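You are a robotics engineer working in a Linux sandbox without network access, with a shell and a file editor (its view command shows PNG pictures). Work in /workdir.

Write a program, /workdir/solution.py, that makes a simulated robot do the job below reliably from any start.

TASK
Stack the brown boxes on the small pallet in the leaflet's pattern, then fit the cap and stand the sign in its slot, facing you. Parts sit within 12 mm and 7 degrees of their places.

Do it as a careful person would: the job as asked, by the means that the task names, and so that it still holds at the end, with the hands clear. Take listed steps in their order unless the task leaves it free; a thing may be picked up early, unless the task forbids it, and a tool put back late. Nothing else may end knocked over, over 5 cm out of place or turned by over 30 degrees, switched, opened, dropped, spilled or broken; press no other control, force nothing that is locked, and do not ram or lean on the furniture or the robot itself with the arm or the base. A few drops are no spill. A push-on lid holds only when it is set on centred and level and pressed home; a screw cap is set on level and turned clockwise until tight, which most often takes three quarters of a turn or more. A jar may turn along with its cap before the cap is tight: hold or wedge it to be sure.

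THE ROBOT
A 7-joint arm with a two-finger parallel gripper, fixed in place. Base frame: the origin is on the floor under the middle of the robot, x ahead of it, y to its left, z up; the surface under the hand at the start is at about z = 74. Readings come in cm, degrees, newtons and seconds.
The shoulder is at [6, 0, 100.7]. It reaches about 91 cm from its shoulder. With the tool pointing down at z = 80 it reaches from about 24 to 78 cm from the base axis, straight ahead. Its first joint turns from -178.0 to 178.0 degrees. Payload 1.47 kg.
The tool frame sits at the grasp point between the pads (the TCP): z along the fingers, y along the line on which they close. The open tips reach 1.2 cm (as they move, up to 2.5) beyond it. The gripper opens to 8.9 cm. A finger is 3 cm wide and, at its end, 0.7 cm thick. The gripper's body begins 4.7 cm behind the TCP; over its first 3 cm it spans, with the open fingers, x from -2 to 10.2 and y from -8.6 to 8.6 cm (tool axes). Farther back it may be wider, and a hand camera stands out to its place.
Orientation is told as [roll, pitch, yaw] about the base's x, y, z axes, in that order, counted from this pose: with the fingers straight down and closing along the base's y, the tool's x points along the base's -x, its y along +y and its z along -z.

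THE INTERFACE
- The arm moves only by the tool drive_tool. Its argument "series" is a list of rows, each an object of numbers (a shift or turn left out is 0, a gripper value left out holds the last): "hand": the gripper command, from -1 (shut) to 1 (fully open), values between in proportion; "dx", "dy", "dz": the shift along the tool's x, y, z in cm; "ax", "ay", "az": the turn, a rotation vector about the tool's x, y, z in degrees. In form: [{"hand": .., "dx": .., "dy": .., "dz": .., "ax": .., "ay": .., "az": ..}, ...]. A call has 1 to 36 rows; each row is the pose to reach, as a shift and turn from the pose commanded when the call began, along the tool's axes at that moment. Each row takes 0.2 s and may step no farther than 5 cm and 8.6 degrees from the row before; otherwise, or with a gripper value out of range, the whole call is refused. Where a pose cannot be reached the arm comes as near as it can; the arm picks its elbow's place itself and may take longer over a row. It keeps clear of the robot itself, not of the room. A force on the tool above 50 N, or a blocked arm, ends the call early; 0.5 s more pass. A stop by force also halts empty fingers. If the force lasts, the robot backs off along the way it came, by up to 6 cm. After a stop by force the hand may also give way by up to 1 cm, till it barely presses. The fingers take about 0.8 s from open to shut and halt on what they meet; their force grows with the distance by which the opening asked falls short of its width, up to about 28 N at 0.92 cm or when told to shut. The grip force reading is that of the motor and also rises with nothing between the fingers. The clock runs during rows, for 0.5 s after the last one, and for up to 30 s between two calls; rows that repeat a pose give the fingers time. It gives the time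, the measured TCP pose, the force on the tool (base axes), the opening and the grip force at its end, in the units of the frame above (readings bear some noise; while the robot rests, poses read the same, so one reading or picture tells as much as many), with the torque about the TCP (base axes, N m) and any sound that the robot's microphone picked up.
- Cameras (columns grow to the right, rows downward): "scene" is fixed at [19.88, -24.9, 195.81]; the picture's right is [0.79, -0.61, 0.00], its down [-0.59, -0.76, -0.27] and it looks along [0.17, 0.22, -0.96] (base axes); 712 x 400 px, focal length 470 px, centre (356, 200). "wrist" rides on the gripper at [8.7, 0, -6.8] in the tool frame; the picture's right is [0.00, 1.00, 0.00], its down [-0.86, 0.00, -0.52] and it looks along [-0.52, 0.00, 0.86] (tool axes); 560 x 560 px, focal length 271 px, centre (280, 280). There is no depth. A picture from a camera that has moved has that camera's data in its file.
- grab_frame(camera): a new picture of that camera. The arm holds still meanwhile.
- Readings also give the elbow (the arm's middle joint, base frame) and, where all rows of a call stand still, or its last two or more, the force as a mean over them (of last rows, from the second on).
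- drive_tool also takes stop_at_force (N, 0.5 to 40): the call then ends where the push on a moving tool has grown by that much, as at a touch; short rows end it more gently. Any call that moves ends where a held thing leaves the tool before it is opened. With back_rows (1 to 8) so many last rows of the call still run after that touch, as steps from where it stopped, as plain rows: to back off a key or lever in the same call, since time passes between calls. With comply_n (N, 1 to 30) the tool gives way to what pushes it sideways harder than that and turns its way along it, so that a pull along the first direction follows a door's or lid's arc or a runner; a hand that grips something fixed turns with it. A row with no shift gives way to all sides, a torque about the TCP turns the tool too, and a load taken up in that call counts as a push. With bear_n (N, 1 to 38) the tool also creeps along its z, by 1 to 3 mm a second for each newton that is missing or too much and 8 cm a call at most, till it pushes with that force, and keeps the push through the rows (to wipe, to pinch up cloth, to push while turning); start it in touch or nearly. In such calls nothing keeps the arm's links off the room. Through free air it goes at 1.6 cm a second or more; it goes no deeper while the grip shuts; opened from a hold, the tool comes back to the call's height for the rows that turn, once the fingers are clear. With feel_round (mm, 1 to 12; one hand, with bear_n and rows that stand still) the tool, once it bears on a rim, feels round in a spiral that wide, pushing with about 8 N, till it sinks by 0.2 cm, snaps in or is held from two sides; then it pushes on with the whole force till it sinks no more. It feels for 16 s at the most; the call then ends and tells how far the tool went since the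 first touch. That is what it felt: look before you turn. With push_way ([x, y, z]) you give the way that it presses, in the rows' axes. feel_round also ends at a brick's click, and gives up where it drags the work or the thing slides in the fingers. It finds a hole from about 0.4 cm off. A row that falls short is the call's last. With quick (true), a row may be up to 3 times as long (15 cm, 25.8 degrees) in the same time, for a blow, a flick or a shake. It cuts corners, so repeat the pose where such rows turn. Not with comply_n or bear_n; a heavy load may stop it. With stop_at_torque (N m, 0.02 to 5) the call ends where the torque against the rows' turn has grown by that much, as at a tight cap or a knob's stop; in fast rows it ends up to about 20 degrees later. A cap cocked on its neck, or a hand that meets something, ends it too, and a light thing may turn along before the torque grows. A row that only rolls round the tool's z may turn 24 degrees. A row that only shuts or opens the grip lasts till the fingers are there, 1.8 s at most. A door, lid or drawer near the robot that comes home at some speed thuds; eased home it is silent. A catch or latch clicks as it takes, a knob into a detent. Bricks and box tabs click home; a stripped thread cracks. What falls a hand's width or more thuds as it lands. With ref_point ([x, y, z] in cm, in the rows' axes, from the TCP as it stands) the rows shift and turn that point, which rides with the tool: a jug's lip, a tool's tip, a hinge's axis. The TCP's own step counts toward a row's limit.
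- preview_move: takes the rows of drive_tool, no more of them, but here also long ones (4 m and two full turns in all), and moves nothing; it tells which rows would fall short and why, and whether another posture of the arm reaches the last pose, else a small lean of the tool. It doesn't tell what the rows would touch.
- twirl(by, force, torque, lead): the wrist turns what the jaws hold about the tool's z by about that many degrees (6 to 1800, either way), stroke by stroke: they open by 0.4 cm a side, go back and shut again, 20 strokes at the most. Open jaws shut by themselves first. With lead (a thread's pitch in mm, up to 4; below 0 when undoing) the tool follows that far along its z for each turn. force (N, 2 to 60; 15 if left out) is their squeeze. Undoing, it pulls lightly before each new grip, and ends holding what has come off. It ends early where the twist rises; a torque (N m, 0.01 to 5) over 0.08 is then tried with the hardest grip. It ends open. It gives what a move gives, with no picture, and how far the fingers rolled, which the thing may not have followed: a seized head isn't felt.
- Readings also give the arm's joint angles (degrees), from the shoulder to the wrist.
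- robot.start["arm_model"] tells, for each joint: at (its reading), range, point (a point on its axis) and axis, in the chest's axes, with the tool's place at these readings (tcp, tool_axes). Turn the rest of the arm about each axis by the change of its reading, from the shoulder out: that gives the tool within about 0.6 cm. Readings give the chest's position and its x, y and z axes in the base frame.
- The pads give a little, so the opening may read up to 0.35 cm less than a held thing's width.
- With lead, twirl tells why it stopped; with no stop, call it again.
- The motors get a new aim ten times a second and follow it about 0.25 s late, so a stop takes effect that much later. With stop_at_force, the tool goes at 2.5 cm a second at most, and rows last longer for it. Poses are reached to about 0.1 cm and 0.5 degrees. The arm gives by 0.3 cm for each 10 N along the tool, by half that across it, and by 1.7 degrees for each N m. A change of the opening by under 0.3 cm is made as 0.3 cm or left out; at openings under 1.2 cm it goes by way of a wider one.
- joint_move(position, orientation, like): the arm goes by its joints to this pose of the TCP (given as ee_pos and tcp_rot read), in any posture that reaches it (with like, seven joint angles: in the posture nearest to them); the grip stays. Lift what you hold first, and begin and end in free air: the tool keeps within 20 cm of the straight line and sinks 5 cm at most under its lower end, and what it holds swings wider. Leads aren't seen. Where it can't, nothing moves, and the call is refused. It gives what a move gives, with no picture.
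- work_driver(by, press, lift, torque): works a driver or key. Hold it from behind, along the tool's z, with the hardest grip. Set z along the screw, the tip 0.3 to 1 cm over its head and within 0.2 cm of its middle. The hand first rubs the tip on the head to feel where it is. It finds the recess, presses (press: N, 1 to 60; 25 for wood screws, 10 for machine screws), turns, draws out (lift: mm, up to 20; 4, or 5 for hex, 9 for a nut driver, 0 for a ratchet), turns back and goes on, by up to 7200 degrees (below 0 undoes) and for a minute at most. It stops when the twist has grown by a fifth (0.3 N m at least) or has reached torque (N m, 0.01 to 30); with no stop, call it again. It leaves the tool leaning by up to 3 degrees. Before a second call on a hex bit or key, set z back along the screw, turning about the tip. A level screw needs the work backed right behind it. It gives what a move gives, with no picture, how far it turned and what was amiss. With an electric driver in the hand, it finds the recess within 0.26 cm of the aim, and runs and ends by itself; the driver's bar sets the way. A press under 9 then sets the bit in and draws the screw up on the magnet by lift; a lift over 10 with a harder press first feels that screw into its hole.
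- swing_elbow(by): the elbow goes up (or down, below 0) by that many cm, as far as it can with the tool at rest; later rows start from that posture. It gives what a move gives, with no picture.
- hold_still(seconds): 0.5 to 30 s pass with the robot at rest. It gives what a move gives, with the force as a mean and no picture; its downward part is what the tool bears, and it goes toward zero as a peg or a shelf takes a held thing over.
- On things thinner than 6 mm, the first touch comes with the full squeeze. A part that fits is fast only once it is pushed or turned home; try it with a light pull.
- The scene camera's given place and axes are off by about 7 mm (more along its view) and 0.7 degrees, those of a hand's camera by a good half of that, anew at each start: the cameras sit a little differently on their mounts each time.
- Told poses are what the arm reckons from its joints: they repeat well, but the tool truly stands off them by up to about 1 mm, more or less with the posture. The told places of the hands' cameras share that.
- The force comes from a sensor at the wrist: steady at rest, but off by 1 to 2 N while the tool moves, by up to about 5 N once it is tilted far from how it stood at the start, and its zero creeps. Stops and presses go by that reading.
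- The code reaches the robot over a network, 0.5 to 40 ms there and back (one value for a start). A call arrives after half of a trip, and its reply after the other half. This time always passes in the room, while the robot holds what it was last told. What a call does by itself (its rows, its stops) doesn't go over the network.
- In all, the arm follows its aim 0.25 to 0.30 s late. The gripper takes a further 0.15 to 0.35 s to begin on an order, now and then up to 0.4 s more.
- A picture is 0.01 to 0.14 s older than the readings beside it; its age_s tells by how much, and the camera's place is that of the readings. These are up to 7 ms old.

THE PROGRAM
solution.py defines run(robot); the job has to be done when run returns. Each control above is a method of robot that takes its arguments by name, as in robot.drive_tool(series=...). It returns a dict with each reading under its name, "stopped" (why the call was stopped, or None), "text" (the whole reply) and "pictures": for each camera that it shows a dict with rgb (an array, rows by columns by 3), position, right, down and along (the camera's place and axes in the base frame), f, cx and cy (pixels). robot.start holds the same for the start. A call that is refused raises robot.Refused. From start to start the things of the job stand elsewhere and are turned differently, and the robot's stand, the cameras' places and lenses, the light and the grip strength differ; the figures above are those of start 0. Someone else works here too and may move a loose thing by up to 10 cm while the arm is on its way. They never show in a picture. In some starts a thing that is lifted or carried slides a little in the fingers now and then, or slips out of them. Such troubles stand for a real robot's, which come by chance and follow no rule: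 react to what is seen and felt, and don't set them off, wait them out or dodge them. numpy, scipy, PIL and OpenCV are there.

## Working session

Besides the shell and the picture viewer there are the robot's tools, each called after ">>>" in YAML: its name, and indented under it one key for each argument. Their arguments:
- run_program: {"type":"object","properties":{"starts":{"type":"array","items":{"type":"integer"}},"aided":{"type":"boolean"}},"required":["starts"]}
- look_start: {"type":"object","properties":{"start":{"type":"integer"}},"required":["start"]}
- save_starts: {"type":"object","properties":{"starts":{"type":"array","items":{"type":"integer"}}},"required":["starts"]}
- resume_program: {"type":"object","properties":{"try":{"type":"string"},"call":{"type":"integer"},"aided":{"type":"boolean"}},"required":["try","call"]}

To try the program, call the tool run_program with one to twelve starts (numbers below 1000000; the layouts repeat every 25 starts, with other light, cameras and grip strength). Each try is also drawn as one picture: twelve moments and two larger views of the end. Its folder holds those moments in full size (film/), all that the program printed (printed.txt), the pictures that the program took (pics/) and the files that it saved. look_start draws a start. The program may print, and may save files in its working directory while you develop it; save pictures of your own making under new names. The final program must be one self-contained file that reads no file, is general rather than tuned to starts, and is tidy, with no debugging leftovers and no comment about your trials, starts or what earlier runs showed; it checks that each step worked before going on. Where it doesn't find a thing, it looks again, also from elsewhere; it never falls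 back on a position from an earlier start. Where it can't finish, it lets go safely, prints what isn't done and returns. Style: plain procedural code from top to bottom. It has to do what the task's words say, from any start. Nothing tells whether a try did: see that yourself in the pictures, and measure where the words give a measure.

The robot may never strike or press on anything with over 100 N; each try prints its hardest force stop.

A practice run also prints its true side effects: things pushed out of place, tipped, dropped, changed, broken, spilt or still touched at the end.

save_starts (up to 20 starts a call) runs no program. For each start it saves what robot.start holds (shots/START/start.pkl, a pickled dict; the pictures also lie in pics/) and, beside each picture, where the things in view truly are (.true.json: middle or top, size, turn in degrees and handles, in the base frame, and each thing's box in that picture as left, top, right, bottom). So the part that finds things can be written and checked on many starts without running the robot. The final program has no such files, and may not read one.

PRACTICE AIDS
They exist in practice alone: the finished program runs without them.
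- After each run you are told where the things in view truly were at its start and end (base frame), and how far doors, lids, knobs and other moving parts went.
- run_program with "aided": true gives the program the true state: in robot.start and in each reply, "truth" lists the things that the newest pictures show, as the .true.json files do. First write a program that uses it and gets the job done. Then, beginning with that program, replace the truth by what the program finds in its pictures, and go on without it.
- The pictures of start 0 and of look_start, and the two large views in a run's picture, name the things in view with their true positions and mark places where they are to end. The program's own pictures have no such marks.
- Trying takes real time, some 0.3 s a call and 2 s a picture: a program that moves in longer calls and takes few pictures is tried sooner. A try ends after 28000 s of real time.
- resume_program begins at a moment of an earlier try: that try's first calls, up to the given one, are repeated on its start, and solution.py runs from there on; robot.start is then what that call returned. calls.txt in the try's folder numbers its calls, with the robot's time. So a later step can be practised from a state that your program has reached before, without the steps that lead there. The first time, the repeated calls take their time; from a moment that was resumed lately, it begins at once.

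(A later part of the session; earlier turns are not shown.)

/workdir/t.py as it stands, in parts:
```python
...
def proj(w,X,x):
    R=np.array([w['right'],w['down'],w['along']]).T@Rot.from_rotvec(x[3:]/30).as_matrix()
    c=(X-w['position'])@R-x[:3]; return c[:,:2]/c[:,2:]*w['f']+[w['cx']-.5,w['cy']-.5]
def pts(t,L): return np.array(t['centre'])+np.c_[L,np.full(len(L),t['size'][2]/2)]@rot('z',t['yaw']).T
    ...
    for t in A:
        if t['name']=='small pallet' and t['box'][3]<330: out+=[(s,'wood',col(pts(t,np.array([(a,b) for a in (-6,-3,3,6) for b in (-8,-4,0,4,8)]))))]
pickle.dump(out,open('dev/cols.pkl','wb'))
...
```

View /workdir/pics/m.png

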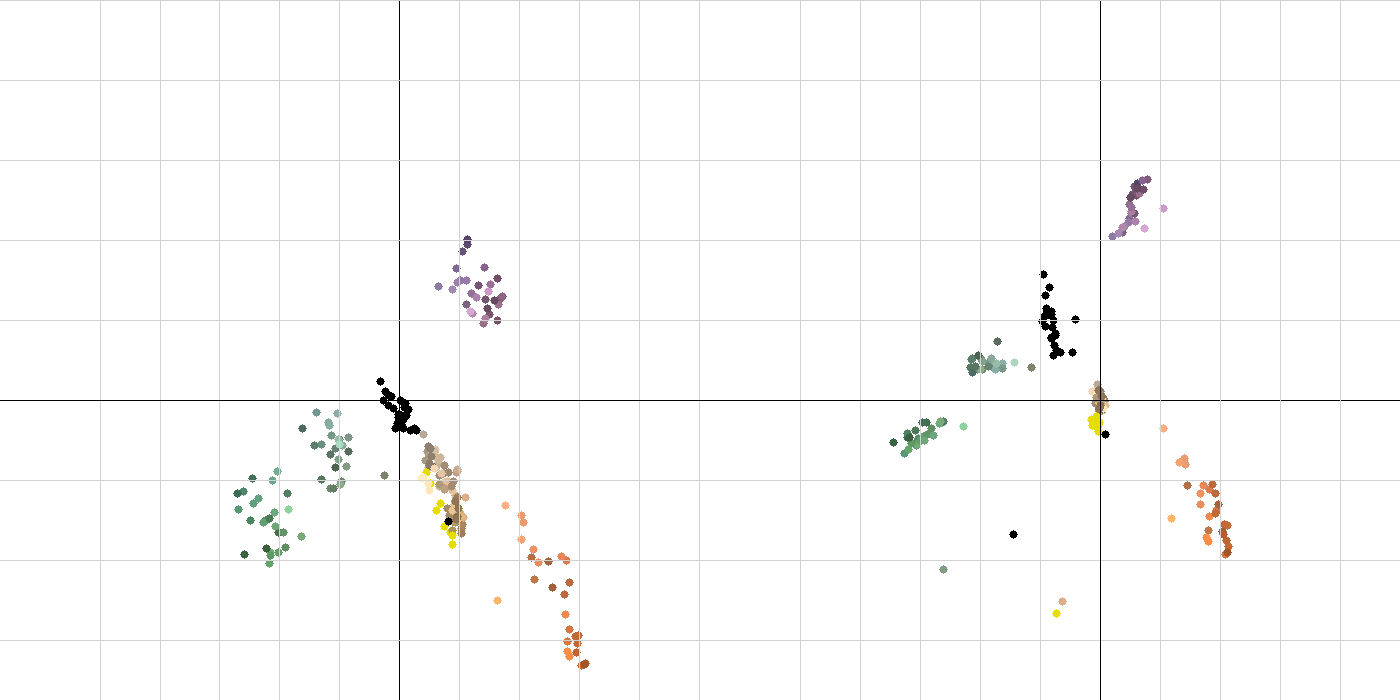

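```bash
cd /workdir; cat > dev/a_geom.py <<'E'
"""Builds the display pallet: three pinwheel layers of boxes, then the cap, then the sign.

Lengths are in cm and angles in degrees, in the base frame unless said otherwise.
A pose is a dict with a place "p" and axes "R"; a thing is a pose with a "kind".
"""
import cv2
import numpy as np
from scipy.spatial.transform import Rotation

# The leaflet's layers from the bottom up, each with the side (+1: right) that its front box is shifted to.
LAYERS = [("bell", 1), ("lamp", -1), ("pad", 1)]
BOX_HEIGHT = {"bell": 5.2, "lamp": 4.2, "pad": 3.2}
BOX_GAP = 0.2
PALLET_HEIGHT = 3.0
CAP_HEIGHT = 2.2
RIDGE_HEIGHT = 2.5
SIGN_TOP = 8.6
SIGN_HEIGHT = 8.2
LEAFLET_LEAN = 28.0

# The shapes, as blocks (low corner, high corner) in each thing's own axes.
SHAPES = {kind: [((-5.5, -2.5, -h / 2), (5.5, 2.5, h / 2))] for kind, h in BOX_HEIGHT.items()}
SHAPES["pallet"] = [((-9.5, -9.5, -PALLET_HEIGHT), (9.5, 9.5, 0)), ((-10.4, -10.4, -PALLET_HEIGHT), (10.4, 10.4, -1.6))]
SHAPES["cap"] = [((-8.75, -8.75, -CAP_HEIGHT), (8.75, 8.75, 0)), ((-4.8, -1.3, 0), (4.8, 1.3, RIDGE_HEIGHT))]
SHAPES["sign"] = [((-6.5, -0.2, -5.2), (6.5, 0.2, 0)), ((-3.0, -0.2, -SIGN_HEIGHT), (3.0, 0.2, -5.2))]
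SHAPES["holder"] = [((-4.1, -2.2, 0), (4.1, 2.2, 0.5)), ((-4.1, -1.1, 0), (4.1, 1.1, 2.8))]
SHAPES["leaflet"] = [((-21, 0, 0), (21, 0.3, 29.7)), ((-21, 0.3, 8), (21, 9, 24))]
SLOT = ((-3.3, -0.3, RIDGE_HEIGHT), (3.3, 0.3, RIDGE_HEIGHT))
STRIPE = 1.05
BAND = (0.04, 0.42)
SLAT_GAPS = (-5.925, -1.975, 1.975, 5.925)

# Colours against the cardboard's brown, as logs: brightness, red over green, blue over green.
TINTS = {"brown": (0, 0, 0), "bell": (-0.25, 0.11, 0.48), "lamp": (-0.3, -0.62, -0.09), "pad": (-0.15, 0.33, -0.25),
         "table": (-0.2, -0.38, 0.09), "grey": (0.3, -0.17, 0.2), "yellow": (0, -0.1, -0.5)}
USUAL_BROWN = (0.15, -0.22)

SHOULDER = np.array([6.0, 0.0, 100.7])
UP = np.array([0.0, 0.0, 1.0])
FINGERS_DOWN = np.diag([1.0, -1.0, -1.0])
TOLD_MOUNT = {"p": np.array([8.65, 0.0, -6.82]),
              "R": Rotation.from_euler("zy", [90, -31.11], degrees=True).as_matrix()}
FULL_OPENING = 8.9

arm = {}    # the robot, its last readings and what it holds
world = {}  # the calibration and the things that have been found


# ---------------------------------------------------------------- geometry

def turn(axis, degrees):
    return Rotation.from_euler(axis, degrees, degrees=True).as_matrix()


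def spin(vector):
    return Rotation.from_rotvec(vector, degrees=True).as_matrix()


def spin_of(axes):
    return Rotation.from_matrix(axes).as_rotvec(degrees=True)


def wrap(angle, period=360.0):
    return (angle + period / 2) % period - period / 2


def bearing(vector):
    return np.degrees(np.arctan2(vector[1], vector[0]))


def unit(vector):
    return vector / (np.linalg.norm(vector, axis=-1, keepdims=True) + 1e-12)


def span(a, b):
    """The level distance between two places."""
    return float(np.hypot(a[0] - b[0], a[1] - b[1]))


def angle_between(a, b):
    return float(np.degrees(np.arccos(np.clip(unit(a) @ unit(b), -1, 1))))


def swing(a, b):
    """The shortest turn from direction a to direction b, as a rotation vector."""
    return unit(np.cross(a, b)) * angle_between(a, b)


def pose(place, axes, **more):
    return {"p": np.array(place, float), "R": np.array(axes, float), **more}


def shifted(thing, by):
    return {**thing, "p": thing["p"] + by}


def compose(frame, thing):
    return {**thing, "p": frame["p"] + frame["R"] @ thing["p"], "R": frame["R"] @ thing["R"]}


def invert(frame):
    return pose(-frame["R"].T @ frame["p"], frame["R"].T)


def outward(frame, points):
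    return frame["p"] + np.asarray(points, float) @ frame["R"].T


def inward(frame, points):
    return (np.asarray(points, float) - frame["p"]) @ frame["R"]


def blocks(frame, shape=None):
    """A shape at a pose, as a list of (middle, axes, half sizes)."""
    return [(outward(frame, np.add(low, high) / 2), frame["R"], np.abs(np.subtract(high, low)) / 2)
            for low, high in shape or SHAPES[frame["kind"]]]


def all_blocks(things):
    return [block for thing in things for block in blocks(thing)]


def corners(solid):
    signs = np.array([(x, y, z) for x in (-1, 1) for y in (-1, 1) for z in (-1, 1)])
    return np.vstack([middle + (signs * half) @ axes.T for middle, axes, half in solid])


def clearance(first, second):
    """A lower bound on the distance between two lists of blocks; below 0 where they overlap."""
    if not first or not second:
        return np.inf
    (pa, ra, ha), (pb, rb, hb) = ([np.array(column) for column in zip(*solid)] for solid in (first, second))
    rough = (np.linalg.norm(pa[:, None] - pb, axis=2)
             - np.linalg.norm(ha, axis=1)[:, None] - np.linalg.norm(hb, axis=1))
    i, j = np.nonzero(rough < 5)
    if len(i) == 0:
        return 5.0
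    a, b = ra[i].transpose(0, 2, 1), rb[j].transpose(0, 2, 1)
    axes = np.concatenate([a, b, unit(np.cross(a[:, :, None], b[:, None]).reshape(-1, 9, 3) + 1e-6)], axis=1)
    apart = np.abs(axes @ (pa[i] - pb[j])[:, :, None])
    apart -= np.abs(axes @ ra[i]) @ ha[i][:, :, None] + np.abs(axes @ rb[j]) @ hb[j][:, :, None]
    return min(5.0, float(apart.max(axis=1).min()))


def hidden(eye, points, solid, margin=0.0):
    """Which of the points lie behind one of the blocks, seen from the eye."""
    behind = np.zeros(len(points), bool)
    for middle, axes, half in solid:
        start = (eye - middle) @ axes
        rays = (points - eye) @ axes + 1e-9
        one, other = (-half - margin - start) / rays, (half + margin - start) / rays
        enter, leave = np.minimum(one, other).max(axis=1), np.maximum(one, other).min(axis=1)
        behind |= (enter < leave) & (enter > 0) & (enter < 1)
    return behind


def tip_length(opening):
    """How far the finger tips stand beyond the TCP; they swing forward as they close."""
    return float(np.sqrt(5.5 ** 2 - (opening / 2 - 0.9) ** 2) - 3.0)


def finger_blocks(tool, opening):
    tip, y = tip_length(opening), opening / 2
    return blocks(tool, [((-1.55, side * y, tip - 3.0), (1.55, side * (y + 0.85), tip)) for side in (-1, 1)])


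def palm_blocks(tool, opening):
    tip, y = tip_length(opening), opening / 2
    shape = [((-3.8, -6.0, -15.0), (3.8, 6.0, -7.3)), ((-2.0, -5.5, -8.0), (2.0, 5.5, -4.6))]
    for side in (-1, 1):
        shape.append(((-1.6, side * y, tip - 5.0), (1.6, side * (y + 2.0), tip - 3.0)))
        shape.append(((-2.0, side * y, -10.0), (2.0, side * max(y + 4.2, 6.6), tip - 5.0)))
    return blocks(tool, shape)


E
cat > dev/b_vision.py <<'E'
# ---------------------------------------------------------------- pictures

def make_view(picture, opening):
    """A wrist picture with the tool's pose and, for each pixel, how much it looks like each tint."""
    told = pose(picture["position"], np.array([picture["right"], picture["down"], picture["along"]]).T)
    tool = compose(told, invert(TOLD_MOUNT))
    tool["R"] = spin(spin_of(tool["R"]))
    rgb = cv2.GaussianBlur(np.asarray(picture["rgb"], np.float32), (0, 0), 0.7) + 8
    logs = np.log(rgb)
    chroma = logs[..., [0, 2]] - logs[..., [1]]
    lit = chroma[rgb[..., 0] > 70]
    brown = np.array(world.get("brown", USUAL_BROWN))
    for _ in range(6):
        near = lit[(((lit - brown) / (0.09, 0.14)) ** 2).sum(axis=1) < 1]
        if len(near) > 500:
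            brown = np.clip(near.mean(axis=0), (0.07, -0.42), (0.28, -0.08))
    likeness = np.stack([np.exp(-((chroma - brown - tint[1:]) ** 2).sum(axis=2) / 0.03) for tint in TINTS.values()])
    likeness = (likeness / (likeness.sum(axis=0) + 1e-30)).astype(np.float32)
    maps = dict(zip(TINTS, likeness))
    light = logs.mean(axis=2)
    maps["dark"] = np.clip(cv2.morphologyEx(light, cv2.MORPH_BLACKHAT, np.ones((21, 21), np.uint8)) * 1.5 - 0.3, 0, 1)
    return {"tool": tool, "rgb": rgb, "maps": maps, "brown": brown, "f": picture["f"],
            "centre": np.array([picture["cx"], picture["cy"]]) - 0.5,
            "hand": finger_blocks(tool, opening) + palm_blocks(tool, opening)}


def camera_of(view):
    return compose(view["tool"], world["mount"])


def project(view, points):
    local = inward(camera_of(view), points)
    return local[:, :2] / np.maximum(local[:, 2:], 1e-3) * view["f"] + view["centre"]


def in_sight(view, points, solid=()):
    pixels, eye = project(view, points), camera_of(view)["p"]
    seen = (pixels > 4).all(axis=1) & (pixels < np.array(view["rgb"].shape[1::-1]) - 5).all(axis=1)
    seen[seen] = ~hidden(eye, points[seen], view["hand"], 0.2)
    seen[seen] = ~hidden(eye, points[seen], solid, -0.06)
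    return seen


def sample(image, pixels):
    """The image's values at an array of pixel places."""
    flat = pixels.reshape(-1, 2).astype(np.float32)
    padded = np.vstack([flat, np.zeros((1000 - len(flat) % 1000, 2), np.float32)]).reshape(-1, 1000, 2)
    values = cv2.remap(image, padded, None, cv2.INTER_LINEAR, borderMode=cv2.BORDER_REPLICATE)
    return values.reshape((-1,) + image.shape[2:])[:len(flat)].reshape(pixels.shape[:-1] + image.shape[2:])


# ---------------------------------------------------------------- how things look

def faces(kind):
    """A thing's coloured patches: (low corner, high corner, axis and sign of the normal, tint)."""
    (x0, y0, z0), (x1, y1, z1) = SHAPES[kind][0]

    def walls(low, high, tint):
        return [((x0, y, low), (x1, y, high), 1, np.sign(y), tint) for y in (y0, y1)] + \
               [((x, y0, low), (x, y1, high), 0, np.sign(x), tint) for x in (x0, x1)]

    if kind in BOX_HEIGHT:
        high, low = (z1 - share * (z1 - z0) for share in BAND)
        return [((x0, -STRIPE, z1), (x1, STRIPE, z1), 2, 1, kind), ((x0, y0, z1), (x1, -STRIPE, z1), 2, 1, "brown"),
                ((x0, STRIPE, z1), (x1, y1, z1), 2, 1, "brown"), ((x0, y0, z0), (x1, y1, z0), 2, -1, "brown")] + \
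            walls(low, high, kind) + walls(z0, low, "brown")
    if kind == "pallet":
        return [((x0, y - 0.35, 0), (x1, y + 0.35, 0), 2, 1, "dark") for y in SLAT_GAPS] + \
               [((x0, y - 1.5, 0), (x1, y + 1.5, 0), 2, 1, "brown") for y in np.linspace(-7.9, 7.9, 5)]
    if kind == "cap":
        return [((x0, y0, 0), (x1, y1, 0), 2, 1, "brown"), (*SLOT, 2, 1, "dark")] + walls(z0, 0, "bell")
    if kind == "sign":
        return walls(z0, z1, "bell")[:2]
    return [((x0, 0, 0), (x1, 0, 2), 1, -1, "grey")]


def facing(eye, low, high, axis, sign):
    return sign * unit(eye - np.add(low, high) / 2)[axis]


def lines(kind, eye):
    """The edges seen from an eye in the thing's own axes: (end, end, a point inside, colour step or None)."""
    found = []
    for low, high, axis, sign, tint in faces(kind):
        if tint in ("brown", "grey") or facing(eye, low, high, axis, sign) < 0.25:
            continue
        middle = np.add(low, high) / 2
        step = (-1.0, 0.0, 0.0) if tint == "dark" else TINTS[tint]
        along = 1 if axis == 0 else 0
        across = 3 - axis - along
        framed = kind == "sign" or (kind, tint) == ("cap", "dark")
        for u, v in [(along, across), (across, along)][:1 + framed]:
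            for bound in (high, low)[:1 if (kind, tint) == ("cap", "bell") else 2]:
                a, b = np.array(low, float), np.array(high, float)
                a[v] = b[v] = bound[v]
                free = kind == "sign" and (u, bound) != (along, high)
                found.append((a, b, middle, "bell" if free else step))
    low, high = (np.array(corner, float) for corner in SHAPES[kind][0])
    if kind == "pallet":
        low[2] = -0.01
    for axis in range(3):
        u, v = (axis + 1) % 3, (axis + 2) % 3
        for su in (-1, 1):
            for sv in (-1, 1):
                a, b = low.copy(), high.copy()
                a[u] = b[u] = high[u] if su > 0 else low[u]
                a[v] = b[v] = high[v] if sv > 0 else low[v]
                outline = (su * (eye[u] - a[u]) > 0) != (sv * (eye[v] - a[v]) > 0)
                if outline and not (kind in ("pallet", "sign") and a[2] < 0):
                    found.append((a, b, (low + high) / 2, "own"))
    return found


def likeness(thing, views, others=()):
    """How well the pictures' colours bear out a thing at its pose: 0 to 1, the poorest of its tints."""
    points, normals, tints = [], [], []
    for low, high, axis, sign, tint in faces(thing["kind"]):
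        counts = np.maximum(1, np.round(np.subtract(high, low) / 0.7)).astype(int)
        grid = low + (np.indices(counts).reshape(3, -1).T + 0.5) / counts * np.subtract(high, low)
        if tint == thing["kind"] and axis == 2:
            grid = grid[np.abs(grid[:, 0]) > 2.6]
        points.append(grid)
        normals += [sign * thing["R"][:, axis]] * len(grid)
        tints += [tint] * len(grid)
    points, normals, tints = outward(thing, np.vstack(points)), np.array(normals), np.array(tints)
    sums = {tint: np.zeros(2) for tint in set(tints)}
    for view in views:
        weights = (unit(camera_of(view)["p"] - points) * normals).sum(axis=1)
        weights *= (weights > 0.2) & in_sight(view, points, all_blocks([thing, *others]))
        pixels = project(view, points)
        for tint in sums:
            these = tints == tint
            sums[tint] += sample(view["maps"][tint], pixels[these]) @ weights[these], weights[these].sum()
    scores = [total / weight for total, weight in sums.values() if weight > 3]
    return float(min(scores)) if len(scores) >= min(2, len(sums)) else 0.0


# ---------------------------------------------------------------- fitting edges

def edge_matches(thing, view, reach, others=()):
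    """Points on a thing's edges, the edges' normals in the picture and where the picture has each edge.

    Also gives how many points were looked for. The reach of the search is in cm."""
    camera = camera_of(view)
    kind = thing["kind"]
    rows, steps = [], []
    for a, b, inside, step in lines(kind, inward(thing, camera["p"])):
        count = max(1, int(np.linalg.norm(b - a) / 0.5))
        for share in (np.arange(count) + 0.5) / count:
            point = a + share * (b - a)
            rows.append((point, point + 0.05 * unit(b - a), point + 0.05 * unit(inside - point)))
            steps.append(step)
    rows = outward(thing, np.reshape(rows, (-1, 3, 3)))
    seen = np.flatnonzero(in_sight(view, rows[:, 0], all_blocks([thing, *others])))
    if len(seen) == 0:
        return np.zeros((0, 3)), np.zeros((0, 2)), np.zeros((0, 2)), 0
    points, steps = rows[seen, 0], [steps[i] for i in seen]
    pixels = project(view, points)
    tangents = unit(project(view, rows[seen, 1]) - pixels)
    normals = tangents[:, ::-1] * (1, -1)
    normals *= np.where(((project(view, rows[seen, 2]) - pixels) * normals).sum(axis=1) < 0, -1, 1)[:, None]
    reaches = np.clip(reach * view["f"] / np.linalg.norm(points - camera["p"], axis=1), 2.0, 30.0)[:, None]
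    offsets = np.arange(-np.ceil(reaches.max()) - 3, np.ceil(reaches.max()) + 3.1, 0.5)
    places = pixels[:, None] + offsets[:, None] * normals[:, None]
    profile = sum(sample(view["rgb"], places + side * tangents[:, None]) for side in (-1.2, 0, 1.2))
    change = (np.roll(profile, -2, axis=1) - np.roll(profile, 2, axis=1)) / profile.mean(axis=1, keepdims=True)
    change = np.stack([change.mean(axis=2) / 2, change[..., 0] - change[..., 1], change[..., 2] - change[..., 1]], 2)
    strength = np.linalg.norm(change, axis=2)
    for step in set(steps):
        these = np.array([other == step for other in steps])
        if isinstance(step, str):
            tints = {face[4] for face in faces(kind)} - {"dark"} if step == "own" else {step}
            own = sum(sample(view["maps"][tint], places[these]) for tint in tints)
            strength[these] *= (0.1 + 0.9 * np.roll(own, -4, axis=1)) * (1 - 0.8 * np.roll(own, 4, axis=1))
        else:
            strength[these] = change[these] @ unit(np.multiply(step, (0.5, 1, 1)))
    peaks = (strength >= np.roll(strength, 1, axis=1)) & (strength > np.roll(strength, -1, axis=1))
    rating = strength * peaks * (np.abs(offsets) <= reaches) * (1 - 0.5 * (offsets / reaches) ** 2)
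    best, each = rating.argmax(axis=1).clip(1, len(offsets) - 2), np.arange(len(points))
    before, at, after = (strength[each, best + i] for i in (-1, 0, 1))
    found = offsets[best] + 0.25 * (after - before) / np.maximum(2 * at - before - after, 1e-9)
    good = rating[each, best] > 0.04
    return points[good], normals[good], (pixels + found[:, None] * normals)[good], len(points)


def edge_errors(view, points, normals, targets):
    """The misses across the edges in pixels, and how they grow as each point is shifted."""
    camera = camera_of(view)
    local = inward(camera, points)
    slopes = np.column_stack([normals, -(normals * local[:, :2]).sum(axis=1) / local[:, 2]]) * view["f"] / local[:, 2:]
    return ((project(view, points) - targets) * normals).sum(axis=1), slopes @ camera["R"].T


def twist_slopes(points, slopes, pivot):
    return np.hstack([slopes, np.radians(np.cross(points - pivot, slopes))])


def nudged(thing, twist):
    return {**thing, "p": thing["p"] + twist[:3], "R": spin(twist[3:]) @ thing["R"]}


def fit(thing, views, others=(), freedom=None, reaches=(0.8, 0.4, 0.2)):
    """Moves a thing till its edges lie on the pictures'; "edges" tells the share that then do.

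    The rows of freedom are the shifts and turns that it may make, at their likely sizes;
    without it, the thing slides and turns on a level."""
    freedom = np.diag([2, 2, 0, 0, 0, 20.0]) if freedom is None else np.asarray(freedom, float)
    errors, wanted = np.zeros(0), 0
    for reach in reaches:
        matches = [(view, *edge_matches(thing, view, reach, others)) for view in views]
        wanted = sum(match[4] for match in matches)
        matches = [(view, inward(thing, points), normals, targets) for view, points, normals, targets, _ in matches]
        if sum(len(match[1]) for match in matches) < 10:
            return {**thing, "edges": 0.0}
        for _ in range(6):
            errors, rows = [], []
            for view, local, normals, targets in matches:
                points = outward(thing, local)
                error, slopes = edge_errors(view, points, normals, targets)
                errors.append(error)
                rows.append(twist_slopes(points, slopes, thing["p"]) @ freedom.T)
            errors, rows = np.concatenate(errors), np.vstack(rows)
            weights = 1 / (1 + (errors / max(0.7, 1.5 * np.percentile(np.abs(errors), 70))) ** 2)
            weighted = rows.T * weights
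            step = np.linalg.solve(weighted @ rows + 10 * np.eye(len(freedom)), -weighted @ errors)
            thing = nudged(thing, step @ freedom)
    return {**thing, "edges": float((np.abs(errors) < 1.3).sum() / max(wanted, 20))}


def calibrate(things, views, reaches):
    """Fits the camera's mount, the table's height and the things' places to the views together."""
    count = 7 + 3 * len(things) + 3 * len(views)
    stiffness = 4 / np.array([0.4] * 3 + [0.5] * 3 + [0.3] + [3, 3, 30] * len(things) + [0.02] * 3 * len(views)) ** 2
    for reach in reaches:
        matches = []
        for i, thing in enumerate(things):
            for k, view in enumerate(views):
                points, normals, targets, _ = edge_matches(thing, view, reach, things[:i] + things[i + 1:])
                if len(points) >= 10:
                    matches.append((i, k, inward(thing, points), normals, targets))
        for _ in range(3):
            system, pull = np.diag(stiffness), np.zeros(count)
            for i, k, local, normals, targets in matches:
                view, points = views[k], outward(things[i], local)
                errors, slopes = edge_errors(view, points, normals, targets)
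                by_mount = -twist_slopes(points, slopes, camera_of(view)["p"]) @ np.kron(np.eye(2), view["tool"]["R"])
                rows = np.hstack([by_mount, twist_slopes(points, slopes, things[i]["p"])[:, [2, 0, 1, 5]], -slopes])
                index = np.r_[:7, 7 + 3 * i + np.arange(3), 7 + 3 * (len(things) + k) + np.arange(3)]
                weighted = rows.T / (1 + (errors / max(0.6, 3 * reach)) ** 2)
                system[np.ix_(index, index)] += weighted @ rows
                pull[index] -= weighted @ errors
            step = np.linalg.solve(system, pull)
            world["mount"] = nudged(world["mount"], step[:6])
            world["table"] += step[6]
            for thing, (x, y, yaw) in zip(things, step[7:].reshape(-1, 3)):
                thing.update(nudged(thing, np.array([x, y, step[6], 0, 0, yaw])))


# ---------------------------------------------------------------- finding things

def plan_view(views, tints, height, middle, radius, others=(), cell=0.4):
    """The tints' likeness on a level over the table, from all the views; steep views count most."""
    ticks = np.arange(-radius, radius, cell)
    x, y = np.meshgrid(middle[0] + ticks, middle[1] + ticks)
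    points = np.column_stack([x.ravel(), y.ravel(), np.full(x.size, world["table"] + height)])
    sums, total = np.zeros((len(tints), len(points)), np.float32), np.full(len(points), 1e-6, np.float32)
    for view in views:
        seen = np.flatnonzero(in_sight(view, points, all_blocks(others)))
        weights = unit(camera_of(view)["p"] - points[seen])[:, 2] ** 8
        pixels = project(view, points[seen])
        total[seen] += weights
        for row, tint in zip(sums, tints):
            row[seen] += weights * sample(view["maps"][tint], pixels)
    return dict(zip(tints, (sums / total).reshape(-1, *x.shape))), points.reshape(*x.shape, 3)


def best_places(maps, points, pattern, count, period=180):
    """Where a pattern of (tint, weight, x from, x to, y from, y to) matches best: (score, place, yaw)."""
    cell = points[0, 1, 0] - points[0, 0, 0]
    size = int(max(np.hypot(np.abs(part[2:4]).max(), np.abs(part[4:]).max()) for part in pattern) / cell) + 1
    x, y = np.meshgrid(*[np.arange(-size, size + 1) * cell] * 2)
    best, best_yaw = np.full(points.shape[:2], -9, np.float32), np.zeros(points.shape[:2])
    for yaw in np.arange(0, period, 5.0):
        cos, sin = np.cos(np.radians(yaw)), np.sin(np.radians(yaw))
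        u, v = cos * x + sin * y, cos * y - sin * x
        kernels = {}
        for tint, weight, u0, u1, v0, v1 in pattern:
            cover = np.clip(np.minimum.reduce([u - u0, u1 - u, v - v0, v1 - v]) / cell + 0.5, 0, 1)
            kernels[tint] = kernels.get(tint, 0) + weight * cover / cover.sum()
        score = sum(cv2.filter2D(maps[tint], -1, kernel.astype(np.float32), borderType=cv2.BORDER_CONSTANT)
                    for tint, kernel in kernels.items())
        best_yaw[score > best] = yaw
        best = np.maximum(best, score)
    rows, columns = np.nonzero((best >= cv2.dilate(best, np.ones((7, 7), np.uint8))) & (best > 0.3))
    order = np.argsort(-best[rows, columns])[:count]
    return [(best[r, c], points[r, c], best_yaw[r, c]) for r, c in zip(rows[order], columns[order])]


def best_of(guesses, views, others=(), least=0.45, **how):
    """The guess that the pictures bear out best once it is fitted, or None."""
    fitted = [fit(guess, views, others, **how) for guess in guesses]
    fitted = [{**thing, "score": (likeness(thing, views, others) * thing["edges"]) ** 0.5} for thing in fitted]
    return max((thing for thing in fitted if thing["score"] > least), key=lambda thing: thing["score"], default=None)


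def rim(tint, weight, half):
    a, b = half + 0.3, half + 1.3
    return [(tint, weight / 4, *bounds) for bounds in ((-a, a, a, b), (-a, a, -b, -a), (a, b, -a, a), (-b, -a, -a, a))]


def find_pallet(views, middle, radius):
    """The pallet, its y pointing away from the robot across the slats."""
    pattern = [("brown", 0.6, -9.5, 9.5, -9.5, 9.5), ("dark", -1.0, -9.5, 9.5, -9.5, 9.5)] + rim("brown", -0.4, 9.5)
    pattern += [("dark", 0.25, -9.5, 9.5, y - 0.35, y + 0.35) for y in SLAT_GAPS]
    guesses = []
    for _, place, yaw in best_places(*plan_view(views, ("brown", "dark"), PALLET_HEIGHT, middle, radius), pattern, 3):
        right = bearing(place - SHOULDER) - 90
        guesses.append(pose(place, turn("z", right + wrap(yaw - right, 180)), kind="pallet"))
    return best_of(guesses, views)


def find_cap(views, middle, radius, others=(), height=CAP_HEIGHT):
    pattern = [("brown", 1.0, -8.75, 8.75, -8.75, 8.75), ("dark", -1.0, -8, 8, -8, 8)] + rim("brown", -0.7, 8.75)
    places = best_places(*plan_view(views, ("brown", "dark"), height, middle, radius), pattern, 3, 90)
    return best_of([pose(place, turn("z", yaw + quarter), kind="cap") for _, place, yaw in places
                    for quarter in (0, 90)], views, others)


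def find_sign(views, middle, radius, others=()):
    low, _ = plan_view(views, ("bell",), SIGN_TOP - 4.6, middle, radius)
    high, points = plan_view(views, ("bell",), SIGN_TOP - 0.6, middle, radius)
    places = best_places({"bell": np.sqrt(low["bell"] * high["bell"])}, points, [("bell", 1.5, -6.5, 6.5, -0.3, 0.3)], 12)
    guesses = [pose(place + 0.6 * UP, turn("z", yaw), kind="sign") for _, place, yaw in places]
    guesses = [guess for guess in guesses if clearance(blocks(guess), all_blocks(others)) > -0.3]
    return best_of(guesses[:4], views, others)


def find_leaflet(views, middle, radius):
    pattern = [("grey", 0.7, -21, 21, 0.3, 2.3), ("table", 0.5, -21, 21, -2.3, -0.3),
               ("table", 0.15, -23, -21.3, -1, 1), ("table", 0.15, 21.3, 23, -1, 1)]
    places = best_places(*plan_view(views, ("grey", "table"), 0, middle, radius, cell=0.8), pattern, 4, 360)
    return best_of([pose(place, turn("z", yaw) @ turn("x", -LEAFLET_LEAN), kind="leaflet") for _, place, yaw in places],
                   views, reaches=(2.0, 1.0, 0.5))


def find_boxes(kind, views, middle, radius, others=(), count=8):
    """The boxes of a kind that stand upright on the table, the surest first."""
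    height = BOX_HEIGHT[kind]
    pattern = [(kind, 0.2, -5.5, -2.6, -1, 1), (kind, 0.2, 2.6, 5.5, -1, 1), (kind, 0.1, -2.6, 2.6, -1, 1),
               ("brown", 0.25, -5.5, 5.5, -2.5, -1.1), ("brown", 0.25, -5.5, 5.5, 1.1, 2.5)]
    found = []
    for score, place, yaw in best_places(*plan_view(views, ("brown", kind), height, middle, radius), pattern, count):
        guess = pose(place - height / 2 * UP, turn("z", yaw), kind=kind)
        if score > 0.5 and clearance(blocks(guess), all_blocks(others)) > -1.2:
            found.append(best_of([guess], views, others, 0.6))
    boxes = []
    for box in sorted(filter(None, found), key=lambda box: -box["score"]):
        if clearance(blocks(box), all_blocks(boxes)) > -0.6:
            boxes.append(box)
    return boxes


E
cat > dev/tv.py <<'E'
import sys,pickle,time,glob
exec(open('dev/a_geom.py').read()+open('dev/b_vision.py').read())
np.set_printoptions(precision=2,suppress=True,linewidth=200)
NM={'bell':'bell box','lamp':'lamp box','pad':'pad box','pallet':'small pallet','cap':'pallet cap','sign':'header sign','leaflet':'leaflet'}
def err(t,T):
    c=[x for x in T if x['name']==NM[t['kind']]]
    if not c: return np.r_[t['p'][:2],bearing(t['R'][:,0])]
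    x=min(c,key=lambda x:span(x['centre'],t['p'])); return np.r_[t['p'][:2]-x['centre'][:2],wrap(bearing(t['R'][:,0])-x['yaw'],180)]
def draw(view,things,s=2):
    im=cv2.resize((view['rgb']-8).clip(0,255).astype(np.uint8),None,fx=s,fy=s,interpolation=cv2.INTER_CUBIC)
    for t in things:
        P,N,Tg,n=edge_matches(t,view,0.2,[o for o in things if o is not t])
        for a,b in zip(project(view,P),Tg):
            cv2.circle(im,tuple(((b+.5)*s).astype(int).tolist()),1,(0,0,255),-1); cv2.circle(im,tuple(((a+.5)*s).astype(int).tolist()),1,(255,0,0),-1)
    return im
def load(d):
    world.clear(); world.update(mount=dict(TOLD_MOUNT),table=74.0)
    S=[s for s in pickle.load(open(d+'/shots.pkl','rb')) if s['tag']!='scene']
    V=[dict(make_view(s['pic'],s['w']),tag=s['tag']) for s in S]; T=sum([s['truth'] for s in S],[])
    return V,T
def detect(V):
    sv=[v for v in V if v['tag']=='survey']; m=(40,0); r=95
    th=[find_pallet(sv,m,r),find_cap(sv,m,r)]
    for k in BOX_HEIGHT: th+=find_boxes(k,sv,m,r)
    return sv,th
if __name__=='__main__':
  for d in sys.argv[1:]:
    t0=time.time(); V,T=load(d); sv,th=detect(V)
    print(d,[t and (t['kind'][0],round(t['score'],2)) for t in th],round(time.time()-t0,1),V[1]['brown'])
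    th=[t for t in th if t]
    calibrate(th,[v for v in V if v['tag'] in('survey','cal')],(0.8,0.4,0.2,0.2))
    E=np.array([err(t,T) for t in th])
    print('  mount',world['mount']['p']-TOLD_MOUNT['p'],spin_of(world['mount']['R']@TOLD_MOUNT['R'].T),'table %.3f'%world['table'],'pal',E[0],'cap',E[1],'box mean',E[2:].mean(0),'max',abs(E[2:]).max(0),round(time.time()-t0,1))
    x=[find_sign(sv,(40,0),95,th),find_leaflet(sv,(40,0),110)]
    print('  ',[t and (t['kind'],round(t['score'],2),err(t,T)) for t in x],round(time.time()-t0,1))
    th+=[t for t in x if t]
    pickle.dump((th,dict(world)),open(d+'/fit.pkl','wb'))
E
python3 dev/tv.py runs/006_start1*
```

```text
runs/006_start100 [('p', 0.8), ('c', 0.53), ('b', 0.85), ('b', 0.82), ('b', 0.75), ('b', 0.67), ('l', 0.8), ('l', 0.79), ('l', 0.79), ('l', 0.69), ('p', 0.85), ('p', 0.83), ('p', 0.82), ('p', 0.74)] 8.4 [ 0.14 -0.24]
  mount [-0.34 -0.12  0.42] [0.04 0.04 0.26] table 73.749 pal [ 0.01  0.05 -0.02] cap [ 0.08 -0.04 -0.08] box mean [0.   0.06 0.01] max [0.04 0.18 0.46] 10.2
   [('sign', 0.48, array([ 0.07,  0.15, -0.47])), ('leaflet', 0.87, array([-9.13,  2.34, -0.03]))] 13.3
runs/006_start101 [('p', 0.95), ('c', 0.75), ('b', 0.91), ('b', 0.9), ('b', 0.88), ('b', 0.87), ('l', 0.9), ('l', 0.84), ('l', 0.78), ('l', 0.71), ('p', 0.92), ('p', 0.91), ('p', 0.91), ('p', 0.86)] 8.2 [ 0.16 -0.2 ]
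  mount [-0.62  0.39  0.19] [-0.18  0.25  0.41] table 73.838 pal [ 0.11 -0.05 -0.09] cap [ 0.32 -0.01 -0.47] box mean [ 0.12  0.01 -0.21] max [0.23 0.14 0.5 ] 10.4
   [('sign', 0.65, array([-0.28,  0.19,  0.  ])), ('leaflet', 0.79, array([-6.72, -6.57, -0.13]))] 13.1
runs/006_start102 [('p', 0.83), ('c', 0.66), ('b', 0.78), ('b', 0.77), ('b', 0.76), ('b', 0.75), ('l', 0.74), ('l', 0.71), ('l', 0.65), ('l', 0.62), ('p', 0.89), ('p', 0.78), ('p', 0.77), ('p', 0.64)] 8.5 [ 0.07 -0.1 ]
  mount [-0.19 -0.32 -0.  ] [ 0.28  0.24 -0.48] table 74.026 pal [-0.12 -0.1   0.01] cap [-0.11 -0.15 -0.21] box mean [-0.11 -0.08 -0.16] max [0.18 0.12 0.6 ] 10.8
   [('sign', 0.48, array([-0.07,  0.2 , -0.58])), ('leaflet', 0.73, array([-25.51, -28.66,  84.97]))] 13.6
runs/006_start103 [('p', 0.71), ('c', 0.6), ('b', 0.82), ('b', 0.74), ('b', 0.73), ('b', 0.69), ('l', 0.86), ('l', 0.77), ('l', 0.65), ('p', 0.83), ('p', 0.8), ('p', 0.71), ('p', 0.68)] 9.2 [ 0.13 -0.2 ]
  mount [-0.28 -0.65  1.24] [-0.2  -0.25  0.01] table 73.059 pal [ 0.15 -0.13 -0.13] cap [ 0.16 -0.23 -0.21] box mean [ 0.19 -0.07 -0.1 ] max [0.32 0.28 0.68] 11.4
   [('sign', 0.54, array([ 0.1 ,  0.01, -0.51])), ('leaflet', 0.78, array([-9.22,  0.73, -0.48]))] 14.4
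runs/006_start107 [('p', 0.64), ('c', 0.58), ('b', 0.9), ('b', 0.89), ('b', 0.78), ('b', 0.75), ('l', 0.82), ('l', 0.76), ('l', 0.73), ('l', 0.68), ('p', 0.89), ('p', 0.86), ('p', 0.84), ('p', 0.73)] 8.8 [ 0.08 -0.18]
  mount [-0.23 -0.09  0.18] [-0.09 -0.28  0.29] table 73.890 pal [ 0.11  0.09 -0.03] cap [ 0.22  0.1  -0.25] box mean [0.06 0.12 0.  ] max [0.13 0.24 0.4 ] 11.1
   [('sign', 0.61, array([-0.19,  0.25, -0.3 ])), ('leaflet', 0.77, array([-7.19, -5.69, -0.47]))] 13.6
runs/006_start112 [('p', 0.8), ('c', 0.48), ('b', 0.8), ('b', 0.78), ('b', 0.68), ('b', 0.62), ('l', 0.83), ('l', 0.72), ('l', 0.66), ('p', 0.87), ('p', 0.75), ('p', 0.73), ('p', 0.62)] 9.2 [ 0.2  -0.21]
  mount [0.18 0.12 0.2 ] [-0.31  0.43  0.09] table 73.976 pal [ 0.05  0.03 -0.07] cap [ 0.15  0.03 -0.3 ] box mean [ 0.02  0.09 -0.07] max [0.09 0.24 0.38] 11.3
   [('sign', 0.51, array([-0.26, -0.02, -0.67])), ('leaflet', 0.77, array([-7.26, -5.8 ,  0.09]))] 13.9
runs/006_start116 [('p', 0.61), ('c', 0.59), ('b', 0.86), ('b', 0.79), ('b', 0.78), ('b', 0.74), ('l', 0.71), ('l', 0.64), ('p', 0.91), ('p', 0.91), ('p', 0.89), ('p', 0.78)] 8.6 [ 0.17 -0.22]
  mount [-0.34 -0.28  0.01] [-0.29  0.43  0.3 ] table 73.750 pal [-0.05  0.08  0.03] cap [0.02 0.09 0.16] box mean [-0.05  0.09 -0.05] max [0.13 0.15 0.51] 10.6
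   [('sign', 0.48, array([-0.48,  0.5 , -0.04])), ('leaflet', 0.85, array([-6.94, -6.54, -0.33]))] 13.2
runs/006_start119 [('p', 0.84), ('c', 0.74), ('b', 0.81), ('b', 0.72), ('b', 0.65), ('l', 0.88), ('l', 0.77), ('l', 0.73), ('l', 0.6), ('p', 0.77), ('p', 0.72), ('p', 0.63)] 8.6 [ 0.16 -0.27]
  mount [-0.06 -0.08  0.36] [0.16 0.11 0.15] table 73.986 pal [-0.09 -0.11  0.06] cap [-0.07 -0.24 -0.05] box mean [-0.08 -0.04  0.1 ] max [0.16 0.18 0.57] 10.5
   [('sign', 0.65, array([ 0.08,  0.01, -0.03])), ('leaflet', 0.78, array([-5.73,  7.43, -0.08]))] 13.2
```

```bash
cd /workdir; cat > t.py <<'E'
__name__='x'
exec(open('dev/tv.py').read())
from PIL import Image
ims=[]
for d,idx in (('runs/006_start101',(5,8)),('runs/006_start103',(5,6))):
    V,T=load(d); th,w=pickle.load(open(d+'/fit.pkl','rb')); world.update(w)
    ims.append(np.hstack([draw(V[i],th,1.6)[:620] for i in idx]))
Image.fromarray(np.vstack(ims)).save('pics/m.png')
E
python3 t.py
```

```text
(no output)
```

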